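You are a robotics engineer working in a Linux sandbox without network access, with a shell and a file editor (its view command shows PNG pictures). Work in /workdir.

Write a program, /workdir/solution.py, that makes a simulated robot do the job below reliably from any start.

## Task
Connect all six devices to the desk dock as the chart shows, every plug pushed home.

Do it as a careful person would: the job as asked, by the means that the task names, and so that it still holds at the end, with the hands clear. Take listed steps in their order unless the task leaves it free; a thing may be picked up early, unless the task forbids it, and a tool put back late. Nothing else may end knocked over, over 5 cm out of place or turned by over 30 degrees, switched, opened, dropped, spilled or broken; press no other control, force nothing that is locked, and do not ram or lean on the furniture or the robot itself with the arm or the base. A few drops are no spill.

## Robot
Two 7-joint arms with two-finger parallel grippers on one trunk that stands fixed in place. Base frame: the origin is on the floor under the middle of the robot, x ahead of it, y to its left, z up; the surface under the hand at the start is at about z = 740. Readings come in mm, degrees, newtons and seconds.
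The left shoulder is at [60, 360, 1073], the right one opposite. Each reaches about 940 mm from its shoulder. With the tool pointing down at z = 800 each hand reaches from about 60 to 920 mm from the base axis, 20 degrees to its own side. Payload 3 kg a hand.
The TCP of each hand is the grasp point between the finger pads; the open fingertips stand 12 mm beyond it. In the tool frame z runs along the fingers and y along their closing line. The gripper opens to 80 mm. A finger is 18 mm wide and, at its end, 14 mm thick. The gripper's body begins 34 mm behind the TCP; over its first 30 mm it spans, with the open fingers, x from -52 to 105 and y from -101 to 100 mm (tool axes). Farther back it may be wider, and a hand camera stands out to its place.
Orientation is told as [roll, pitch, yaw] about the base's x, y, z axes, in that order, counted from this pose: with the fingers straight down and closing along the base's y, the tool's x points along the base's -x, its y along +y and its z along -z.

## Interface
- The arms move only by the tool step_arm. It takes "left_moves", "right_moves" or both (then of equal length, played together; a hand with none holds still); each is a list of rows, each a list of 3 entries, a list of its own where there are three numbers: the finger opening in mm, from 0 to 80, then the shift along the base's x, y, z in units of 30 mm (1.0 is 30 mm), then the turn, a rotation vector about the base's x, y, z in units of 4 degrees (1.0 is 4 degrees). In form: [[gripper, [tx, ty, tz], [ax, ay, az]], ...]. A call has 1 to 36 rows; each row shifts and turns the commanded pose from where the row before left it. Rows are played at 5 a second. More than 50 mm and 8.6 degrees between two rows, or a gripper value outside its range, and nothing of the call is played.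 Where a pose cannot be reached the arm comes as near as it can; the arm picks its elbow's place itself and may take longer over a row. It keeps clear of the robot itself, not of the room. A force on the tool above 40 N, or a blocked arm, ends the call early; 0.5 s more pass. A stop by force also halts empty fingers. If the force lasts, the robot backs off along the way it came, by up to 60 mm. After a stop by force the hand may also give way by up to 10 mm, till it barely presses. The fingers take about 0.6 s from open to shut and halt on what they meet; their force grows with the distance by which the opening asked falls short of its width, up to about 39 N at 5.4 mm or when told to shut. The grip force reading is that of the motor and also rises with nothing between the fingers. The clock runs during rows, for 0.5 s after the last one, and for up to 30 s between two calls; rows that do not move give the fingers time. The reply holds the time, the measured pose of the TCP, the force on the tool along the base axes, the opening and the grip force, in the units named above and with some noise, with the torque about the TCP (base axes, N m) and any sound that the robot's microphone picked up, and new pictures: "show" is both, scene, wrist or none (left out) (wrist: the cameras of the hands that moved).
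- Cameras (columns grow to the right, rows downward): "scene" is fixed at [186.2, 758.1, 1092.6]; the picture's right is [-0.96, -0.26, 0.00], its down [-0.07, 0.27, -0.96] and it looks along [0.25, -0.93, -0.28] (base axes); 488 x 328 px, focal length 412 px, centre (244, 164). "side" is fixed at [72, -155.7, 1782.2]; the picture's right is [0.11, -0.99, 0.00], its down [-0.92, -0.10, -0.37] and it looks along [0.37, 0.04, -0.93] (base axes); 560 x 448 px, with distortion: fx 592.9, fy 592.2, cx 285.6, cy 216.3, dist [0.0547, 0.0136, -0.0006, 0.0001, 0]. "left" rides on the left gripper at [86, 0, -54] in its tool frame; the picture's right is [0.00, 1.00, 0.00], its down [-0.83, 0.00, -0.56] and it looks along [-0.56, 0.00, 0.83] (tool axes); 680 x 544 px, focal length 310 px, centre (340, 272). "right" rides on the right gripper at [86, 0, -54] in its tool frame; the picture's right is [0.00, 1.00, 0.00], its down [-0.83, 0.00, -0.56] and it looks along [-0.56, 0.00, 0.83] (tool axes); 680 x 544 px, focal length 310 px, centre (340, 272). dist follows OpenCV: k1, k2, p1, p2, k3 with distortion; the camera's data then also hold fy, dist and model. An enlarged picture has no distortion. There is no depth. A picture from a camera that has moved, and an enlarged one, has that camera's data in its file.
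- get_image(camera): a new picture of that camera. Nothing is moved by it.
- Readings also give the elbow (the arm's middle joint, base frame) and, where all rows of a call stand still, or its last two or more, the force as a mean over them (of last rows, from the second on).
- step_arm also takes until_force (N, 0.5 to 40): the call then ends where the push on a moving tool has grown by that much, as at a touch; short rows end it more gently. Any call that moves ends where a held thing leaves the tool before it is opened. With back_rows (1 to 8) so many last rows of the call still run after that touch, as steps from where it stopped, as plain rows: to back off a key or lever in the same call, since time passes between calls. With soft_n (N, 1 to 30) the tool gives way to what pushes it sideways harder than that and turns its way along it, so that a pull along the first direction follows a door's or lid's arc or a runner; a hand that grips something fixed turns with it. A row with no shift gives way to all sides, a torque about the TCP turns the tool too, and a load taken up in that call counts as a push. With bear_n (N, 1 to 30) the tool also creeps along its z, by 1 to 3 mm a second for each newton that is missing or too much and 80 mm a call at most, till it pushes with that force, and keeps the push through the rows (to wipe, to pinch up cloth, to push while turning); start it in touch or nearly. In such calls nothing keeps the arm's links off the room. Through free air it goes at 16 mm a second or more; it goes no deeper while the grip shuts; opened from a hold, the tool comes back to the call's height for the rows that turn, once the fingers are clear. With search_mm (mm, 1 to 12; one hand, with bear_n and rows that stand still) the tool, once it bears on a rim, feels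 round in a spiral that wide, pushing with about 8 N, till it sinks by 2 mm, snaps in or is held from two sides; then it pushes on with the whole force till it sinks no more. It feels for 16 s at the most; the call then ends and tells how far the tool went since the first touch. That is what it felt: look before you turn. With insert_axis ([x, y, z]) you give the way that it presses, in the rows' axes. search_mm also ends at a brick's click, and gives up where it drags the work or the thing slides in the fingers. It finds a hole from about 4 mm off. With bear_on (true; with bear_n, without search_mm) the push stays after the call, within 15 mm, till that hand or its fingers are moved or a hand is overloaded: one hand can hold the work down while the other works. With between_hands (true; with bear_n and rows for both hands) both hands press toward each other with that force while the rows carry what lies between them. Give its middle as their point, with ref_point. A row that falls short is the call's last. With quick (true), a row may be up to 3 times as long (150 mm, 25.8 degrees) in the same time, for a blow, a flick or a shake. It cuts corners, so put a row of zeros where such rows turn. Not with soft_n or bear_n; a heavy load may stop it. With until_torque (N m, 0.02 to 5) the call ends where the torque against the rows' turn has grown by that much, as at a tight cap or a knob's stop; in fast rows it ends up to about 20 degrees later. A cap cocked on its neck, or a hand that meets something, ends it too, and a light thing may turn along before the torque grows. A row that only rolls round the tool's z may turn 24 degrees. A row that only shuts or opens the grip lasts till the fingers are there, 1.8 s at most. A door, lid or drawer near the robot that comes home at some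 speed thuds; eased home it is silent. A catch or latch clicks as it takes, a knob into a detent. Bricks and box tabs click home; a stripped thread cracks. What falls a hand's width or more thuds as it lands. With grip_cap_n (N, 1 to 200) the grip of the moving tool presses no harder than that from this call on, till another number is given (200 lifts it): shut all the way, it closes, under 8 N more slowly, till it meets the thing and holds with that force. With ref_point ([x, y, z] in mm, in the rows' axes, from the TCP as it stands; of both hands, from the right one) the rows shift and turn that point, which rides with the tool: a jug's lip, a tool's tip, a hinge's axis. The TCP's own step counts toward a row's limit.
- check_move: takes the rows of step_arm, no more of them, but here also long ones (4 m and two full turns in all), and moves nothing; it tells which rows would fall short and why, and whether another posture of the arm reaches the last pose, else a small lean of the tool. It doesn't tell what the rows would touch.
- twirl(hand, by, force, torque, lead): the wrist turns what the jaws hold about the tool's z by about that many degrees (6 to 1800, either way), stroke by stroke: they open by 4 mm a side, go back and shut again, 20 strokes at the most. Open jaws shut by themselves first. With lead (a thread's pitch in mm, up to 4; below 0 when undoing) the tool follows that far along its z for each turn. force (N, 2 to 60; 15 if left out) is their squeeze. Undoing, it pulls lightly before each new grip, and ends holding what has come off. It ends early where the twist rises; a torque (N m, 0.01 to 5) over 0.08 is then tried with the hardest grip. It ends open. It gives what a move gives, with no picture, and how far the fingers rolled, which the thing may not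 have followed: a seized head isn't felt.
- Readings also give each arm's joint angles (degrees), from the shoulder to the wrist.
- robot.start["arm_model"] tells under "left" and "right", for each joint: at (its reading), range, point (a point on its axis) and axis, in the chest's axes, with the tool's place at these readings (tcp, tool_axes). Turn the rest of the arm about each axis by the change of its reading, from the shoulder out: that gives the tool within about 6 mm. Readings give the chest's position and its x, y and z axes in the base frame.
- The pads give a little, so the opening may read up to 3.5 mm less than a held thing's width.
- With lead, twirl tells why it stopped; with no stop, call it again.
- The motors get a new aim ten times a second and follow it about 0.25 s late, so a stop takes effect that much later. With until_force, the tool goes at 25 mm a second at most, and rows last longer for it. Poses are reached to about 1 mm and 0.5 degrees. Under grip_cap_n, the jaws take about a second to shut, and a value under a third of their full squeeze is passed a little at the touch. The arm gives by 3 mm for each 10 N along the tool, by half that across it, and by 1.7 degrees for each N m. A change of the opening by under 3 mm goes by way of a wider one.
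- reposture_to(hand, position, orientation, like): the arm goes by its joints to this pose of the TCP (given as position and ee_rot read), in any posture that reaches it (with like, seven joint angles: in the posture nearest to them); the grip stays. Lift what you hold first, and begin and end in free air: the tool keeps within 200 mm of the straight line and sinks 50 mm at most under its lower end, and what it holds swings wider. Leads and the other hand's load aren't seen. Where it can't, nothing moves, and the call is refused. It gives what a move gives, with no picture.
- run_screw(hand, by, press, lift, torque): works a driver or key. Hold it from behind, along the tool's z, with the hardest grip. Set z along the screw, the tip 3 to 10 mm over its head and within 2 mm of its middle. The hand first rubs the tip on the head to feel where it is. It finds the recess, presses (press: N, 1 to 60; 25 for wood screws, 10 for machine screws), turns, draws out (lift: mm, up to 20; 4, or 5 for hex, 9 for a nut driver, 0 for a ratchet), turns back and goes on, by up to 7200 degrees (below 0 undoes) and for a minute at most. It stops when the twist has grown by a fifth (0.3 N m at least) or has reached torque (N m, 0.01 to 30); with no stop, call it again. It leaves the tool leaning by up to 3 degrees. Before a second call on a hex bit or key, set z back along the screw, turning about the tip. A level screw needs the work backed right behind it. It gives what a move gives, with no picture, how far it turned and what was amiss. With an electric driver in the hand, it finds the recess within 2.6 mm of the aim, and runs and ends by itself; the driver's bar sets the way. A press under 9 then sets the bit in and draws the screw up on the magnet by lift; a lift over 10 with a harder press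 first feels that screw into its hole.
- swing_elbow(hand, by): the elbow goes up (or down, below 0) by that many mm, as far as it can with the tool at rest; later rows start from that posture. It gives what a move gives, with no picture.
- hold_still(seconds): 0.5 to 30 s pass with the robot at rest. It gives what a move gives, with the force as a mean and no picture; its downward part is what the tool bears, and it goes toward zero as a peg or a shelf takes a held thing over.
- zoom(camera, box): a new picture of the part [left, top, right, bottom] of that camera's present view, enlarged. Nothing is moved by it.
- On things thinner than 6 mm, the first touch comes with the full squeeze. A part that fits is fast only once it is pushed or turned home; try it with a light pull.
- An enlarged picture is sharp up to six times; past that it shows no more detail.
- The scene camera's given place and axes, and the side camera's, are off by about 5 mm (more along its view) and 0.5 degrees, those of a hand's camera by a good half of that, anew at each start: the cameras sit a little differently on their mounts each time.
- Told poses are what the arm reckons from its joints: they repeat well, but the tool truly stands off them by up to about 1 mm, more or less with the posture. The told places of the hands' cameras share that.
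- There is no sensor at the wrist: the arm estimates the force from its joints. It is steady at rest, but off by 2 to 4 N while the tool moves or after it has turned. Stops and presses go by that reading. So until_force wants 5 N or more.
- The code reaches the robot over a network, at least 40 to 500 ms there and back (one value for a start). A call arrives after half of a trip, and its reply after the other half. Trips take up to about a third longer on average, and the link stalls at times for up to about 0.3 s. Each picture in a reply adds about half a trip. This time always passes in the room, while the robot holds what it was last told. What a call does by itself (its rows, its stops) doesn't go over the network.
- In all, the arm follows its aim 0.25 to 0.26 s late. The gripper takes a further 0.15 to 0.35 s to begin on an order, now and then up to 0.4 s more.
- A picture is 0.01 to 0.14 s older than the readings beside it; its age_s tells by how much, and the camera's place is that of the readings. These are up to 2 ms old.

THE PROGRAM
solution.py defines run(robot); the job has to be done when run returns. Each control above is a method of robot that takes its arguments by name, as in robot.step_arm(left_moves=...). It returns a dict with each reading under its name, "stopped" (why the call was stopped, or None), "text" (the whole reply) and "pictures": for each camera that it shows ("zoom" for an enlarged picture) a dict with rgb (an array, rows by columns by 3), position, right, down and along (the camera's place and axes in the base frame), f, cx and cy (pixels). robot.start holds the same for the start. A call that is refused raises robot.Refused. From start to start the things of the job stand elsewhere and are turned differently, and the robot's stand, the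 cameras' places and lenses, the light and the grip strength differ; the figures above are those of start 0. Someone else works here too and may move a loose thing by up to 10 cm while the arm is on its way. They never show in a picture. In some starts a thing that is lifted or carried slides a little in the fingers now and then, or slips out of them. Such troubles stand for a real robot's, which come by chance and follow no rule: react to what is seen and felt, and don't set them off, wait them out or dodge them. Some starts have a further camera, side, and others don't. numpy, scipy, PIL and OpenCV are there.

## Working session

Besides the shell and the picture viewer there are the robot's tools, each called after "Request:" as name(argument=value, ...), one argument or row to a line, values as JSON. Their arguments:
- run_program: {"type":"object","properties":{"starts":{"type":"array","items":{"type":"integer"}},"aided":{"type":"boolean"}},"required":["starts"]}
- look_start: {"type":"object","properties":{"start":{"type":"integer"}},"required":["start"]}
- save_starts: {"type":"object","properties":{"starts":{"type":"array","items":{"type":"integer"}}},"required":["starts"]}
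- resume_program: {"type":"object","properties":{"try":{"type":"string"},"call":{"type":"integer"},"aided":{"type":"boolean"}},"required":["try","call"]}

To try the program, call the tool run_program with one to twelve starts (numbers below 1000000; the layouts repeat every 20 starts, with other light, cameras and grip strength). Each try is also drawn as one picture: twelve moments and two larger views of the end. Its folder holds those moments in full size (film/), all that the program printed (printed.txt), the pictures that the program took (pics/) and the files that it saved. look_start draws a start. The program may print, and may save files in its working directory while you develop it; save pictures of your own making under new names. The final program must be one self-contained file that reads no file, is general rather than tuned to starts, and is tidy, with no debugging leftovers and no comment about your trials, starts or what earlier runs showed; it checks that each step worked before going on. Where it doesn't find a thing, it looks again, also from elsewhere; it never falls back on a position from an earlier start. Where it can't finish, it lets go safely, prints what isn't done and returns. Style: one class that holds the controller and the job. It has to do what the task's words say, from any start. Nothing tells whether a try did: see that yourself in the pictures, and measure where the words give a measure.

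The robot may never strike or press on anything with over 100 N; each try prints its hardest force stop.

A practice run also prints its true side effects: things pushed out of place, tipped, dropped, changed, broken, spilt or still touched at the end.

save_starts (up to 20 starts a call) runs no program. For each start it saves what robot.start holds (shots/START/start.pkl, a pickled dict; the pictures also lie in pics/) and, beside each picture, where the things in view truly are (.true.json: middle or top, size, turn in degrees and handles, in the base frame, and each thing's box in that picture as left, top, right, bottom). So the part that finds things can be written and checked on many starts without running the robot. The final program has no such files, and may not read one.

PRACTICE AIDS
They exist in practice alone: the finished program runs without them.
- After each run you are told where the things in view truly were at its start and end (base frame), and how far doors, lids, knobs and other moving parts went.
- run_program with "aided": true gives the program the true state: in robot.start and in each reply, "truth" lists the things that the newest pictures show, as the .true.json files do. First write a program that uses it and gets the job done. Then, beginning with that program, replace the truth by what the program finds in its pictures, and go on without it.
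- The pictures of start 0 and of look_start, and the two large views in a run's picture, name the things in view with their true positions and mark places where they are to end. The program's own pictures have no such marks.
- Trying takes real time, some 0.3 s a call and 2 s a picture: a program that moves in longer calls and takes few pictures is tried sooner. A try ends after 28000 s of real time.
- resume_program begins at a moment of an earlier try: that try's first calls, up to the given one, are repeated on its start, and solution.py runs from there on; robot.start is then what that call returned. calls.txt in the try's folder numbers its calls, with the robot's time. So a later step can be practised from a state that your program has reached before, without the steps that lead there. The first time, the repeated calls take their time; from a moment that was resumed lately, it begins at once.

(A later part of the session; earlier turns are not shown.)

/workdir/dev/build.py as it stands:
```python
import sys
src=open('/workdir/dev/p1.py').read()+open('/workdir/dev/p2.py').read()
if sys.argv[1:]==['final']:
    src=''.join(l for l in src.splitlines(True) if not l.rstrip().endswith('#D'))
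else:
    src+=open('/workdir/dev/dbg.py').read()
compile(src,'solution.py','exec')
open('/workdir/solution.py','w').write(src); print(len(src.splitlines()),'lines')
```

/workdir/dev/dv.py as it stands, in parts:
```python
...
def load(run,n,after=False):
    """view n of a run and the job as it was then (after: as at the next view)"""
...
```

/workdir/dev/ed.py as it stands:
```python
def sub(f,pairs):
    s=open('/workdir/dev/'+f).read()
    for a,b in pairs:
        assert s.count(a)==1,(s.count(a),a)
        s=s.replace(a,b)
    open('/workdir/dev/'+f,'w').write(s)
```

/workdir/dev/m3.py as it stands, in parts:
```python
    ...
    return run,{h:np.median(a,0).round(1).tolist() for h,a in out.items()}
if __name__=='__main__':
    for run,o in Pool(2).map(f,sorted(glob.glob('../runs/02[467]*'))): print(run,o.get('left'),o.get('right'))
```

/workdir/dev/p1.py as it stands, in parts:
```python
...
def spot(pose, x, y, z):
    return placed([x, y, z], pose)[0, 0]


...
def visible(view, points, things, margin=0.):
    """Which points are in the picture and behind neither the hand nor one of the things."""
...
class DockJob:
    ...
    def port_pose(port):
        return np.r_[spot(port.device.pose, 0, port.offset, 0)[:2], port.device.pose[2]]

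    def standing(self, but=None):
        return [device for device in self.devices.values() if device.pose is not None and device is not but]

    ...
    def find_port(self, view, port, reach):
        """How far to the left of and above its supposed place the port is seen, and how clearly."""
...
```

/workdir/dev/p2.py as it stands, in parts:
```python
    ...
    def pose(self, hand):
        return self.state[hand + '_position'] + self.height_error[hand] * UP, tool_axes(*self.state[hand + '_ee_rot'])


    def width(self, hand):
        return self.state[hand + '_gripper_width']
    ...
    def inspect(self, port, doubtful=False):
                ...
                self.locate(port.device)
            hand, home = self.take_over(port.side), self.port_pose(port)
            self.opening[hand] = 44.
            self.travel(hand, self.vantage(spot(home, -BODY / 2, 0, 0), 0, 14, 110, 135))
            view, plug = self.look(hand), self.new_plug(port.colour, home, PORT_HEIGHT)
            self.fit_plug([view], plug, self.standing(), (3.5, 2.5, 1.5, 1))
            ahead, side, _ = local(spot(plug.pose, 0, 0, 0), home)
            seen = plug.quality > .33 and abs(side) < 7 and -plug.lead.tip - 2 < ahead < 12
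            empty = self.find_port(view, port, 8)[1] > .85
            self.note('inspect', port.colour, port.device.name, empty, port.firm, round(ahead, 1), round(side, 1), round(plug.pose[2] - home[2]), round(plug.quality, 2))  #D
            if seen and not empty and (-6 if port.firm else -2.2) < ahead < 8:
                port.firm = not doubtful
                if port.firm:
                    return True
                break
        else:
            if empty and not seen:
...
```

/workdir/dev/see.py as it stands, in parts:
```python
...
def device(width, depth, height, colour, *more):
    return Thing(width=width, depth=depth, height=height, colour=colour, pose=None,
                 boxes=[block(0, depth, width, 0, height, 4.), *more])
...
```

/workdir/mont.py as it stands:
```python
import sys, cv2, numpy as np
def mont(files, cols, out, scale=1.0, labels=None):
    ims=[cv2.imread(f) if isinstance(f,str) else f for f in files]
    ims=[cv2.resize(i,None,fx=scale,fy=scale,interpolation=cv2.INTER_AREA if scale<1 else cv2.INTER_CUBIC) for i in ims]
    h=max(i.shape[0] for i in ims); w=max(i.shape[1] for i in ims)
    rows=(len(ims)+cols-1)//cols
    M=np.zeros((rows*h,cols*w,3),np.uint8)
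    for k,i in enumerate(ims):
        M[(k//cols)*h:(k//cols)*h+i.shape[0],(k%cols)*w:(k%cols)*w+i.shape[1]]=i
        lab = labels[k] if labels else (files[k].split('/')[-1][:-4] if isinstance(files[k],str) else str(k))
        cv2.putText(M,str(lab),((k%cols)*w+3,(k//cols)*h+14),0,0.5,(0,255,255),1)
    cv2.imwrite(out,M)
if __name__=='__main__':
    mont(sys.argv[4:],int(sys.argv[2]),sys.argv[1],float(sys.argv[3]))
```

```bash
cd /workdir/dev; python - <<'E'
s=open('p2.py').read().replace("'_ee_rot'])\n\n\n","'_ee_rot'])\n\n"); open('p2.py','w').write(s)
E
cat > ep.py <<'E'
from dv import *
from multiprocessing import Pool
jobs=[]
for f in sorted(glob.glob('../runs/027*/log.txt')):
    if '109' in f: continue
    v=0; run=f.split('/')[2].replace('start','')
    for l in open(f):
        if l.startswith('VIEW'): v=int(l.split()[1])
        if l.startswith('sighted ') or l.startswith('inspect'): jobs.append((run,v))
def f(j):
    J,v=load(*j); out=[]
    for p in J.ports:
        s=spot(J.port_pose(p),0,0,28); d=s-v.eye
        if p.device.seated and abs(d[1])<45 and np.linalg.norm(d)<200 and visible(v,s[None,None]-[1,0,0],J.standing()).all() and visible(v,s[None,None]+[-1,0,6],[]).all():
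            out.append((p.colour,p.device.name,p.filled,round(float(J.find_port(v,p,8)[1]),2),*j))
    return out
if __name__=='__main__':
    R=sum(Pool(2).map(f,jobs),[])
    for k in sorted({r[:3] for r in R}):
        q=sorted(r[3] for r in R if r[:3]==k); print(k,len(q),q[-3:] if k[2] else q[:6])
E
python ep.py
```

```text
('black', 'dock', False) 3 [0.97, 0.98, 0.99]
('black', 'dock', True) 25 [0.59, 0.59, 0.61]
('blue', 'dock', False) 8 [0.98, 0.99, 0.99, 0.99, 0.99, 0.99]
('blue', 'dock', True) 37 [0.5, 0.54, 0.56]
('blue', 'drive', False) 5 [0.98, 0.99, 0.99, 1.0, 1.0]
('blue', 'drive', True) 13 [0.55, 0.56, 0.57]
('green', 'dock', False) 2 [1.0, 1.0]
('green', 'dock', True) 32 [0.72, 0.72, 0.73]
('green', 'speaker', False) 5 [1.0, 1.0, 1.0, 1.0, 1.0]
('green', 'speaker', True) 13 [0.45, 0.45, 0.48]
('red', 'dock', False) 12 [0.82, 0.88, 0.98, 0.98, 0.98, 0.98]
('red', 'dock', True) 50 [0.6, 0.6, 0.61]
('red', 'microphone', False) 7 [0.77, 0.89, 0.94, 0.95, 0.97, 0.99]
('red', 'microphone', True) 5 [0.45, 0.58, 0.59]
('white', 'dock', False) 18 [0.61, 0.79, 0.9, 0.96, 0.98, 0.99]
('white', 'dock', True) 43 [0.47, 0.48, 0.51]
('white', 'projector', False) 3 [1.0, 1.0, 1.0]
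('white', 'projector', True) 13 [0.36, 0.37, 0.37]
('yellow', 'dock', False) 8 [0.98, 0.98, 0.99, 0.99, 0.99, 0.99]
('yellow', 'dock', True) 40 [0.33, 0.34, 0.35]
('yellow', 'router', False) 7 [0.99, 1.0, 1.0, 1.0, 1.0, 1.0]
('yellow', 'router', True) 10 [0.25, 0.26, 0.29]
```

```bash
cd /workdir/dev; python - <<'E'
from ed import sub
sub('p2.py',[("empty = self.find_port(view, port, 8)[1] > .85","empty = self.find_port(view, port, 8)[1] > .82")])
E
python build.py; cp ../solution.py sol_028.py; cp p1.py p1_028.py; cp p2.py p2_028.py
```

```text
1392 lines
```

Request:
run_program(
  starts=[109,105,118,119,120,122,123,124,125,129,131,132],
)

```text
start 109: the program ran to its end; ended at 632 s after 332 calls; force stops 1, the hardest at 40 N; side effects: none; picture: runs/029_start109/film.png
truly, at the start (base frame, mm): yellow lead middle [297.0, 126.0, 742.0]; yellow plug middle [422.0, -60.0, 747.0], turned -90.0 degrees; yellow plug middle [422.0, 311.0, 747.0], turned -90.0 degrees; blue lead middle [346.0, 124.0, 742.0]; blue plug middle [408.0, -12.0, 745.0], turned -105.0 degrees; blue plug middle [467.0, 212.0, 745.0], turned -105.0 degrees; black lead middle [393.0, 98.0, 744.0]; black plug middle [426.0, 35.0, 745.0], turned -92.0 degrees; green lead middle [388.0, -189.0, 743.0]; green plug middle [457.0, -149.0, 745.0], turned -95.0 degrees; green plug middle [450.0, -240.0, 745.0], turned -95.0 degrees; red lead middle [347.0, -236.0, 742.0]; red plug middle [419.0, -107.0, 745.0], turned -80.0 degrees; red plug middle [458.0, -335.0, 745.0], turned -80.0 degrees; white lead middle [317.0, -237.0, 742.0]; white plug middle [489.0, -80.0, 745.0], turned -103.0 degrees
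truly, at the end (base frame, mm): yellow lead middle [416.0, 141.0, 749.0]; yellow plug middle [545.0, -37.0, 768.0], turned -90.0 degrees; yellow plug middle [545.0, 326.0, 768.0], turned -90.0 degrees; blue lead middle [439.0, 106.0, 752.0]; blue plug middle [543.0, 1.0, 768.0], turned -90.0 degrees; blue plug middle [528.0, 215.0, 768.0], turned -90.0 degrees; black lead middle [468.0, 83.0, 752.0]; black plug middle [543.0, 39.0, 768.0], turned -90.0 degrees; green lead middle [482.0, -199.0, 764.0]; green plug middle [545.0, -151.0, 768.0], turned -90.0 degrees; green plug middle [549.0, -245.0, 768.0], turned -89.0 degrees; red lead middle [456.0, -232.0, 752.0]; red plug middle [542.0, -113.0, 768.0], turned -90.0 degrees; red plug middle [552.0, -348.0, 768.0], turned -90.0 degrees; white lead middle [407.0, -264.0, 750.0]; white plug middle [543.0, -75.0, 768.0], turned -90.0 degrees
228 s: the green port of the dock is not where it was
t 631.7 views 69 calls 332

start 105: the program ran to its end; ended at 545 s after 340 calls; force stops 3, the hardest at 40 N; side effects: none; picture: runs/029_start105/film.png
truly, at the start (base frame, mm): yellow lead middle [410.0, 133.0, 743.0]; yellow plug middle [527.0, -58.0, 747.0], turned -93.0 degrees; yellow plug middle [544.0, 313.0, 747.0], turned -93.0 degrees; blue lead middle [333.0, 75.0, 742.0]; blue plug middle [397.0, -60.0, 745.0], turned -104.0 degrees; blue plug middle [452.0, 164.0, 745.0], turned -104.0 degrees; black lead middle [503.0, 96.0, 744.0]; black plug middle [538.0, 35.0, 745.0], turned -90.0 degrees; green lead middle [431.0, -208.0, 746.0]; green plug middle [502.0, -169.0, 746.0], turned -96.0 degrees; green plug middle [491.0, -264.0, 746.0], turned -99.0 degrees; red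 lead middle [388.0, -234.0, 743.0]; red plug middle [468.0, -109.0, 745.0], turned -83.0 degrees; red plug middle [493.0, -334.0, 746.0], turned -82.0 degrees; white lead middle [467.0, -318.0, 742.0]; white plug middle [551.0, -111.0, 745.0], turned -81.0 degrees
truly, at the end (base frame, mm): yellow lead middle [474.0, 151.0, 749.0]; yellow plug middle [595.0, -41.0, 768.0], turned -90.0 degrees; yellow plug middle [595.0, 310.0, 768.0], turned -90.0 degrees; blue lead middle [489.0, 105.0, 753.0]; blue plug middle [592.0, -3.0, 768.0], turned -90.0 degrees; blue plug middle [577.0, 218.0, 768.0], turned -90.0 degrees; black lead middle [524.0, 85.0, 751.0]; black plug middle [593.0, 35.0, 768.0], turned -90.0 degrees; green lead middle [531.0, -197.0, 763.0]; green plug middle [595.0, -155.0, 768.0], turned -90.0 degrees; green plug middle [600.0, -240.0, 768.0], turned -90.0 degrees; red lead middle [505.0, -234.0, 752.0]; red plug middle [592.0, -117.0, 768.0], turned -90.0 degrees; red plug middle [602.0, -347.0, 768.0], turned -90.0 degrees; white lead middle [461.0, -258.0, 749.0]; white plug middle [593.0, -79.0, 768.0], turned -90.0 degrees
t 544.6 views 69 calls 340

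start 118: the program ran to its end; ended at 477 s after 275 calls; force stops 0; side effects: none; picture: runs/029_start118/film.png
truly, at the start (base frame, mm): yellow lead middle [400.0, 158.0, 744.0]; yellow plug middle [547.0, -5.0, 747.0], turned -84.0 degrees; yellow plug middle [505.0, 363.0, 747.0], turned -78.0 degrees; blue lead middle [365.0, 145.0, 742.0]; blue plug middle [476.0, 45.0, 745.0], turned -83.0 degrees; blue plug middle [443.0, 270.0, 745.0], turned -82.0 degrees; black lead middle [501.0, 144.0, 744.0]; black plug middle [540.0, 85.0, 745.0], turned -87.0 degrees; green lead middle [437.0, -196.0, 743.0]; green plug middle [486.0, -132.0, 745.0], turned -72.0 degrees; green plug middle [514.0, -220.0, 745.0], turned -72.0 degrees; red lead middle [423.0, -158.0, 742.0]; red plug middle [539.0, -65.0, 745.0], turned -102.0 degrees; red plug middle [490.0, -291.0, 745.0], turned -102.0 degrees; white lead middle [315.0, -215.0, 737.0]; white plug middle [382.0, -13.0, 745.0], turned -81.0 degrees
truly, at the end (base frame, mm): yellow lead middle [469.0, 204.0, 749.0]; yellow plug middle [595.0, 18.0, 768.0], turned -90.0 degrees; yellow plug middle [595.0, 394.0, 768.0], turned -90.0 degrees; blue lead middle [492.0, 169.0, 752.0]; blue plug middle [593.0, 56.0, 768.0], turned -90.0 degrees; blue plug middle [578.0, 287.0, 768.0], turned -90.0 degrees; black lead middle [522.0, 140.0, 752.0]; black plug middle [593.0, 94.0, 768.0], turned -90.0 degrees; green lead middle [532.0, -142.0, 764.0]; green plug middle [596.0, -95.0, 768.0], turned -90.0 degrees; green plug middle [601.0, -188.0, 768.0], turned -90.0 degrees; red lead middle [506.0, -174.0, 752.0]; red plug middle [592.0, -57.0, 768.0], turned -90.0 degrees; red plug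 middle [602.0, -290.0, 768.0], turned -90.0 degrees; white lead middle [461.0, -198.0, 749.0]; white plug middle [593.0, -19.0, 768.0], turned -90.0 degrees
t 477.3 views 61 calls 275

start 119: the program ran to its end; ended at 491 s after 293 calls; force stops 1, the hardest at 40 N; side effects: none; picture: runs/029_start119/film.png
truly, at the start (base frame, mm): yellow lead middle [436.0, 142.0, 742.0]; yellow plug middle [565.0, -41.0, 747.0], turned -89.0 degrees; yellow plug middle [558.0, 330.0, 747.0], turned -89.0 degrees; blue lead middle [375.0, 104.0, 744.0]; blue plug middle [473.0, -11.0, 746.0], turned -91.0 degrees; blue plug middle [467.0, 214.0, 746.0], turned -94.0 degrees; black lead middle [483.0, 130.0, 744.0]; black plug middle [510.0, 65.0, 745.0], turned -98.0 degrees; green lead middle [435.0, -227.0, 743.0]; green plug middle [464.0, -152.0, 745.0], turned -56.0 degrees; green plug middle [516.0, -228.0, 745.0], turned -56.0 degrees; red lead middle [395.0, -233.0, 745.0]; red plug middle [460.0, -101.0, 746.0], turned -78.0 degrees; red plug middle [511.0, -327.0, 745.0], turned -78.0 degrees; white lead middle [412.0, -264.0, 742.0]; white plug middle [527.0, -76.0, 745.0], turned -92.0 degrees
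truly, at the end (base frame, mm): yellow lead middle [469.0, 145.0, 749.0]; yellow plug middle [595.0, -41.0, 768.0], turned -90.0 degrees; yellow plug middle [594.0, 337.0, 768.0], turned -90.0 degrees; blue lead middle [492.0, 110.0, 753.0]; blue plug middle [593.0, -3.0, 768.0], turned -90.0 degrees; blue plug middle [578.0, 228.0, 768.0], turned -91.0 degrees; black lead middle [517.0, 93.0, 751.0]; black plug middle [593.0, 35.0, 768.0], turned -90.0 degrees; green lead middle [532.0, -201.0, 764.0]; green plug middle [596.0, -155.0, 768.0], turned -90.0 degrees; green plug middle [601.0, -245.0, 768.0], turned -90.0 degrees; red lead middle [504.0, -228.0, 752.0]; red plug middle [592.0, -117.0, 768.0], turned -90.0 degrees; red plug middle [602.0, -339.0, 768.0], turned -90.0 degrees; white lead middle [463.0, -261.0, 749.0]; white plug middle [592.0, -79.0, 768.0], turned -88.0 degrees
t 490.6 views 64 calls 293

start 120: the program ran to its end; ended at 446 s after 291 calls; force stops 1, the hardest at 40 N; side effects: none; picture: runs/029_start120/film.png
truly, at the start (base frame, mm): yellow lead middle [311.0, 77.0, 742.0]; yellow plug middle [458.0, -92.0, 747.0], turned -83.0 degrees; yellow plug middle [413.0, 276.0, 747.0], turned -83.0 degrees; blue lead middle [376.0, 76.0, 743.0]; blue plug middle [461.0, -43.0, 745.0], turned -93.0 degrees; blue plug middle [480.0, 187.0, 745.0], turned -92.0 degrees; black lead middle [393.0, 82.0, 745.0]; black plug middle [422.0, 22.0, 745.0], turned -96.0 degrees; green lead middle [381.0, -279.0, 745.0]; green plug middle [421.0, -212.0, 746.0], turned -68.0 degrees; green plug middle [461.0, -286.0, 745.0], turned -61.0 degrees; red lead middle [394.0, -285.0, 742.0]; red plug middle [496.0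, -178.0, 745.0], turned -93.0 degrees; red plug middle [478.0, -408.0, 745.0], turned -95.0 degrees; white lead middle [331.0, -312.0, 742.0]; white plug middle [459.0, -129.0, 745.0], turned -91.0 degrees
truly, at the end (base frame, mm): yellow lead middle [419.0, 94.0, 749.0]; yellow plug middle [545.0, -91.0, 768.0], turned -90.0 degrees; yellow plug middle [545.0, 285.0, 768.0], turned -90.0 degrees; blue lead middle [445.0, 51.0, 754.0]; blue plug middle [543.0, -53.0, 768.0], turned -90.0 degrees; blue plug middle [528.0, 181.0, 768.0], turned -90.0 degrees; black lead middle [466.0, 42.0, 751.0]; black plug middle [543.0, -15.0, 768.0], turned -90.0 degrees; green lead middle [482.0, -251.0, 763.0]; green plug middle [545.0, -205.0, 768.0], turned -90.0 degrees; green plug middle [550.0, -296.0, 768.0], turned -90.0 degrees; red lead middle [456.0, -286.0, 752.0]; red plug middle [542.0, -167.0, 768.0], turned -90.0 degrees; red plug middle [552.0, -403.0, 768.0], turned -90.0 degrees; white lead middle [413.0, -312.0, 749.0]; white plug middle [543.0, -129.0, 768.0], turned -90.0 degrees
t 446.4 views 64 calls 291

start 122: the program ran to its end; ended at 460 s after 269 calls; force stops 0; side effects: none; picture: runs/029_start122/film.png
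truly, at the start (base frame, mm): yellow lead middle [432.0, 244.0, 743.0]; yellow plug middle [571.0, 66.0, 747.0], turned -87.0 degrees; yellow plug middle [545.0, 436.0, 747.0], turned -86.0 degrees; blue lead middle [426.0, 237.0, 743.0]; blue plug middle [499.0, 107.0, 745.0], turned -100.0 degrees; blue plug middle [538.0, 335.0, 745.0], turned -102.0 degrees; black lead middle [542.0, 276.0, 744.0]; black plug middle [545.0, 205.0, 745.0], turned -118.0 degrees; green lead middle [457.0, -87.0, 746.0]; green plug middle [519.0, -41.0, 746.0], turned -89.0 degrees; green plug middle [528.0, -122.0, 746.0], turned -82.0 degrees; red lead middle [492.0, -129.0, 742.0]; red plug middle [584.0, -13.0, 745.0], turned -90.0 degrees; red plug middle [586.0, -244.0, 745.0], turned -89.0 degrees; white lead middle [391.0, -171.0, 742.0]; white plug middle [470.0, 39.0, 745.0], turned -77.0 degrees
truly, at the end (base frame, mm): yellow lead middle [529.0, 242.0, 749.0]; yellow plug middle [645.0, 59.0, 768.0], turned -90.0 degrees; yellow plug middle [645.0, 419.0, 768.0], turned -90.0 degrees; blue lead middle [543.0, 218.0, 753.0]; blue plug middle [643.0, 97.0, 767.0], turned -90.0 degrees; blue plug middle [628.0, 340.0, 768.0], turned -90.0 degrees; black lead middle [574.0, 204.0, 751.0]; black plug middle [643.0, 135.0, 768.0], turned -90.0 degrees; green lead middle [582.0, -103.0, 763.0]; green plug middle [645.0, -55.0, 768.0], turned -90.0 degrees; green plug middle [651.0, -149.0, 768.0], turned -90.0 degrees; red lead middle [556.0, -134.0, 752.0]; red plug middle [642.0, -17.0, 768.0], turned -90.0 degrees; red plug middle [652.0, -249.0, 768.0], turned -90.0 degrees; white lead middle [513.0, -162.0, 749.0]; white plug middle [643.0, 21.0, 768.0], turned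 -90.0 degrees
t 459.7 views 60 calls 269

start 123: the program ran to its end; ended at 431 s after 283 calls; force stops 0; side effects: none; picture: runs/029_start123/film.png
truly, at the start (base frame, mm): yellow lead middle [354.0, 84.0, 742.0]; yellow plug middle [474.0, -105.0, 747.0], turned -92.0 degrees; yellow plug middle [485.0, 265.0, 747.0], turned -92.0 degrees; blue lead middle [444.0, 63.0, 742.0]; blue plug middle [538.0, -53.0, 745.0], turned -90.0 degrees; blue plug middle [538.0, 178.0, 745.0], turned -90.0 degrees; black lead middle [494.0, 38.0, 744.0]; black plug middle [533.0, -21.0, 745.0], turned -86.0 degrees; green lead middle [471.0, -244.0, 743.0]; green plug middle [546.0, -213.0, 745.0], turned -102.0 degrees; green plug middle [527.0, -303.0, 745.0], turned -102.0 degrees; red lead middle [414.0, -271.0, 742.0]; red plug middle [515.0, -163.0, 745.0], turned -94.0 degrees; red plug middle [498.0, -393.0, 745.0], turned -94.0 degrees; white lead middle [414.0, -315.0, 742.0]; white plug middle [538.0, -129.0, 745.0], turned -90.0 degrees
truly, at the end (base frame, mm): yellow lead middle [464.0, 78.0, 749.0]; yellow plug middle [595.0, -96.0, 768.0], turned -90.0 degrees; yellow plug middle [595.0, 258.0, 768.0], turned -90.0 degrees; blue lead middle [490.0, 51.0, 752.0]; blue plug middle [593.0, -58.0, 768.0], turned -90.0 degrees; blue plug middle [577.0, 164.0, 768.0], turned -90.0 degrees; black lead middle [518.0, 28.0, 750.0]; black plug middle [593.0, -20.0, 767.0], turned -90.0 degrees; green lead middle [533.0, -261.0, 764.0]; green plug middle [595.0, -210.0, 768.0], turned -90.0 degrees; green plug middle [600.0, -310.0, 768.0], turned -90.0 degrees; red lead middle [506.0, -291.0, 752.0]; red plug middle [592.0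, -172.0, 768.0], turned -90.0 degrees; red plug middle [602.0, -408.0, 768.0], turned -90.0 degrees; white lead middle [462.0, -317.0, 748.0]; white plug middle [592.0, -134.0, 767.0], turned -89.0 degrees
t 430.6 views 63 calls 283

start 124: the program ran to its end; ended at 428 s after 273 calls; force stops 2, the hardest at 40 N; side effects: none; picture: runs/029_start124/film.png
truly, at the start (base frame, mm): yellow lead middle [335.0, 135.0, 742.0]; yellow plug middle [466.0, -48.0, 747.0], turned -89.0 degrees; yellow plug middle [458.0, 323.0, 747.0], turned -89.0 degrees; blue lead middle [338.0, 106.0, 742.0]; blue plug middle [448.0, 5.0, 745.0], turned -82.0 degrees; blue plug middle [414.0, 233.0, 745.0], turned -83.0 degrees; black lead middle [409.0, 140.0, 744.0]; black plug middle [429.0, 73.0, 745.0], turned -104.0 degrees; green lead middle [375.0, -222.0, 743.0]; green plug middle [430.0, -164.0, 745.0], turned -78.0 degrees; green plug middle [449.0, -254.0, 745.0], turned -78.0 degrees; red lead middle [338.0, -213.0, 742.0]; red plug middle [456.0, -123.0, 745.0], turned -104.0 degrees; red plug middle [402.0, -347.0, 745.0], turned -104.0 degrees; white lead middle [307.0, -290.0, 742.0]; white plug middle [381.0, -79.0, 745.0], turned -76.0 degrees
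truly, at the end (base frame, mm): yellow lead middle [417.0, 139.0, 749.0]; yellow plug middle [545.0, -41.0, 768.0], turned -90.0 degrees; yellow plug middle [545.0, 327.0, 768.0], turned -89.0 degrees; blue lead middle [442.0, 110.0, 752.0]; blue plug middle [543.0, -3.0, 768.0], turned -90.0 degrees; blue plug middle [528.0, 230.0, 768.0], turned -90.0 degrees; black lead middle [467.0, 90.0, 751.0]; black plug middle [543.0, 35.0, 768.0], turned -89.0 degrees; green lead middle [482.0, -205.0, 763.0]; green plug middle [545.0, -155.0, 768.0], turned -90.0 degrees; green plug middle [550.0, -253.0, 768.0], turned -90.0 degrees; red lead middle [456.0, -235.0, 752.0]; red plug middle [542.0, -117.0, 768.0], turned -90.0 degrees; red plug middle [552.0, -351.0, 768.0], turned -90.0 degrees; white lead middle [412.0, -263.0, 749.0]; white plug middle [543.0, -79.0, 768.0], turned -90.0 degrees
t 428.1 views 60 calls 273

start 125: the program ran to its end; ended at 629 s after 356 calls; force stops 6, the hardest at 82 N; side effects: none; picture: runs/029_start125/film.png
truly, at the start (base frame, mm): yellow lead middle [410.0, 133.0, 743.0]; yellow plug middle [527.0, -58.0, 747.0], turned -93.0 degrees; yellow plug middle [543.0, 313.0, 747.0], turned -93.0 degrees; blue lead middle [333.0, 75.0, 742.0]; blue plug middle [397.0, -60.0, 745.0], turned -104.0 degrees; blue plug middle [452.0, 164.0, 745.0], turned -104.0 degrees; black lead middle [503.0, 96.0, 744.0]; black plug middle [538.0, 35.0, 745.0], turned -90.0 degrees; green lead middle [431.0, -208.0, 746.0]; green plug middle [502.0, -169.0, 746.0], turned -96.0 degrees; green plug middle [491.0, -264.0, 746.0], turned -99.0 degrees; red lead middle [388.0, -233.0, 743.0]; red plug middle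 [468.0, -109.0, 745.0], turned -83.0 degrees; red plug middle [493.0, -334.0, 746.0], turned -82.0 degrees; white lead middle [467.0, -318.0, 742.0]; white plug middle [551.0, -110.0, 745.0], turned -81.0 degrees
truly, at the end (base frame, mm): yellow lead middle [477.0, 154.0, 749.0]; yellow plug middle [595.0, -41.0, 768.0], turned -90.0 degrees; yellow plug middle [595.0, 310.0, 768.0], turned -90.0 degrees; blue lead middle [490.0, 106.0, 752.0]; blue plug middle [593.0, -3.0, 768.0], turned -90.0 degrees; blue plug middle [578.0, 219.0, 768.0], turned -90.0 degrees; black lead middle [524.0, 86.0, 751.0]; black plug middle [593.0, 35.0, 768.0], turned -90.0 degrees; green lead middle [531.0, -197.0, 763.0]; green plug middle [596.0, -155.0, 768.0], turned -90.0 degrees; green plug middle [601.0, -240.0, 768.0], turned -89.0 degrees; red lead middle [505.0, -229.0, 753.0]; red plug middle [592.0, -117.0, 768.0], turned -90.0 degrees; red plug middle [602.0, -348.0, 768.0], turned -90.0 degrees; white lead middle [473.0, -290.0, 750.0]; white plug middle [593.0, -79.0, 768.0], turned -90.0 degrees
473 s: the fingers did not close on the red plug alone
t 629.0 views 72 calls 356

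start 129: the program ran to its end; ended at 447 s after 283 calls; force stops 1, the hardest at 40 N; side effects: none; picture: runs/029_start129/film.png
truly, at the start (base frame, mm): yellow lead middle [296.0, 126.0, 742.0]; yellow plug middle [422.0, -60.0, 747.0], turned -90.0 degrees; yellow plug middle [422.0, 311.0, 747.0], turned -90.0 degrees; blue lead middle [346.0, 124.0, 742.0]; blue plug middle [408.0, -12.0, 745.0], turned -105.0 degrees; blue plug middle [467.0, 212.0, 745.0], turned -105.0 degrees; black lead middle [393.0, 98.0, 744.0]; black plug middle [426.0, 35.0, 745.0], turned -92.0 degrees; green lead middle [388.0, -189.0, 743.0]; green plug middle [458.0, -149.0, 745.0], turned -95.0 degrees; green plug middle [450.0, -240.0, 745.0], turned -95.0 degrees; red lead middle [347.0, -236.0, 742.0]; red plug middle [419.0, -107.0, 745.0], turned -80.0 degrees; red plug middle [458.0, -334.0, 745.0], turned -80.0 degrees; white lead middle [317.0, -237.0, 742.0]; white plug middle [489.0, -80.0, 745.0], turned -103.0 degrees
truly, at the end (base frame, mm): yellow lead middle [416.0, 141.0, 749.0]; yellow plug middle [545.0, -37.0, 768.0], turned -90.0 degrees; yellow plug middle [545.0, 325.0, 768.0], turned -91.0 degrees; blue lead middle [439.0, 106.0, 752.0]; blue plug middle [543.0, 1.0, 768.0], turned -90.0 degrees; blue plug middle [528.0, 215.0, 768.0], turned -90.0 degrees; black lead middle [468.0, 83.0, 752.0]; black plug middle [543.0, 39.0, 768.0], turned -90.0 degrees; green lead middle [482.0, -198.0, 764.0]; green plug middle [546.0, -151.0, 768.0], turned -90.0 degrees; green plug middle [551.0, -244.0, 768.0], turned -90.0 degrees; red lead middle [456.0, -231.0, 752.0]; red plug middle [542.0, -113.0, 768.0], turned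 -90.0 degrees; red plug middle [552.0, -347.0, 768.0], turned -90.0 degrees; white lead middle [408.0, -265.0, 750.0]; white plug middle [543.0, -75.0, 768.0], turned -90.0 degrees
t 447.0 views 63 calls 283

start 131: the program ran to its end; ended at 659 s after 338 calls; force stops 2, the hardest at 40 N; side effects: none; picture: runs/029_start131/film.png
truly, at the start (base frame, mm): yellow lead middle [351.0, 149.0, 742.0]; yellow plug middle [480.0, -35.0, 747.0], turned -89.0 degrees; yellow plug middle [474.0, 336.0, 747.0], turned -89.0 degrees; blue lead middle [380.0, 112.0, 742.0]; blue plug middle [476.0, -3.0, 745.0], turned -91.0 degrees; blue plug middle [475.0, 228.0, 745.0], turned -89.0 degrees; black lead middle [405.0, 113.0, 744.0]; black plug middle [431.0, 46.0, 745.0], turned -99.0 degrees; green lead middle [421.0, -199.0, 743.0]; green plug middle [490.0, -157.0, 745.0], turned -94.0 degrees; green plug middle [484.0, -249.0, 745.0], turned -94.0 degrees; red lead middle [350.0, -237.0, 742.0]; red plug middle [413.0, -103.0, 745.0], turned -76.0 degrees; red plug middle [467.0, -328.0, 745.0], turned -76.0 degrees; white lead middle [339.0, -292.0, 743.0]; white plug middle [496.0, -115.0, 745.0], turned -98.0 degrees
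truly, at the end (base frame, mm): yellow lead middle [418.0, 135.0, 748.0]; yellow plug middle [543.0, -50.0, 767.0], turned -91.0 degrees; yellow plug middle [545.0, 322.0, 768.0], turned -90.0 degrees; blue lead middle [441.0, 95.0, 751.0]; blue plug middle [543.0, -12.0, 767.0], turned -90.0 degrees; blue plug middle [528.0, 208.0, 768.0], turned -90.0 degrees; black lead middle [466.0, 73.0, 752.0]; black plug middle [543.0, 26.0, 768.0], turned -90.0 degrees; green lead middle [483.0, -214.0, 764.0]; green plug middle [546.0, -164.0, 768.0], turned -90.0 degrees; green plug middle [551.0, -262.0, 768.0], turned -90.0 degrees; red lead middle [455.0, -238.0, 752.0]; red plug middle [542.0, -126.0, 768.0], turned -90.0 degrees; red plug middle [552.0, -357.0, 768.0], turned -90.0 degrees; white lead middle [410.0, -292.0, 751.0]; white plug middle [543.0, -88.0, 768.0], turned -90.0 degrees
535 s: the fingers did not close on the white plug alone
t 658.9 views 67 calls 338

start 132: the program ran to its end; ended at 493 s after 301 calls; force stops 1, the hardest at 40 N; side effects: none; picture: runs/029_start132/film.png
truly, at the start (base frame, mm): yellow lead middle [295.0, 174.0, 742.0]; yellow plug middle [381.0, -33.0, 747.0], turned -102.0 degrees; yellow plug middle [455.0, 331.0, 747.0], turned -102.0 degrees; blue lead middle [394.0, 113.0, 742.0]; blue plug middle [488.0, -3.0, 745.0], turned -90.0 degrees; blue plug middle [488.0, 228.0, 745.0], turned -90.0 degrees; black lead middle [424.0, 100.0, 744.0]; black plug middle [458.0, 38.0, 745.0], turned -92.0 degrees; green lead middle [399.0, -225.0, 745.0]; green plug middle [471.0, -192.0, 745.0], turned -99.0 degrees; green plug middle [460.0, -273.0, 745.0], turned -93.0 degrees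; red lead middle [406.0, -247.0, 744.0]; red plug middle [487.0, -132.0, 745.0], turned -93.0 degrees; red plug middle [508.0, -360.0, 745.0], turned -90.0 degrees; white lead middle [308.0, -290.0, 742.0]; white plug middle [414.0, -93.0, 745.0], turned -85.0 degrees
truly, at the end (base frame, mm): yellow lead middle [418.0, 148.0, 748.0]; yellow plug middle [545.0, -36.0, 768.0], turned -90.0 degrees; yellow plug middle [545.0, 336.0, 768.0], turned -90.0 degrees; blue lead middle [442.0, 113.0, 752.0]; blue plug middle [543.0, 2.0, 768.0], turned -90.0 degrees; blue plug middle [528.0, 228.0, 768.0], turned -90.0 degrees; black lead middle [471.0, 87.0, 751.0]; black plug middle [543.0, 40.0, 768.0], turned -90.0 degrees; green lead middle [481.0, -192.0, 761.0]; green plug middle [545.0, -150.0, 768.0], turned -90.0 degrees; green plug middle [550.0, -234.0, 768.0], turned -90.0 degrees; red lead middle [466.0, -240.0, 759.0]; red plug middle [542.0, -112.0, 768.0], turned -90.0 degrees; red plug middle [551.0, -352.0, 768.0], turned -91.0 degrees; white lead middle [413.0, -261.0, 749.0]; white plug middle [542.0, -74.0, 768.0], turned -90.0 degrees
t 492.6 views 65 calls 301
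```

```bash
cd /workdir/dev; bash lg.sh 029_start125; ls /workdir/runs | tail -20
```

```text
== 029_start125 t 629.0 views 72 calls 356
  CARRY LAY [STOP#71] [STOP#73] [STOP#81] [STOP#82] [STOP#89] gre/doc gre/spe LAY bla/doc blu/doc dr47 blu/dri yel/doc yel/rou red/doc WAY(whi 16) LAY [STOP#254] 
  !! t473 #258 v48 the fingers did not close on the red plug alone
 red/doc red/mic ~ whi/doc whi/pro
s20
s21
s22
s23
s24
s25
s26
s27
s28
s29
s30
s31
s32
s33
s34
s35
s36
s37
s38
s39
```

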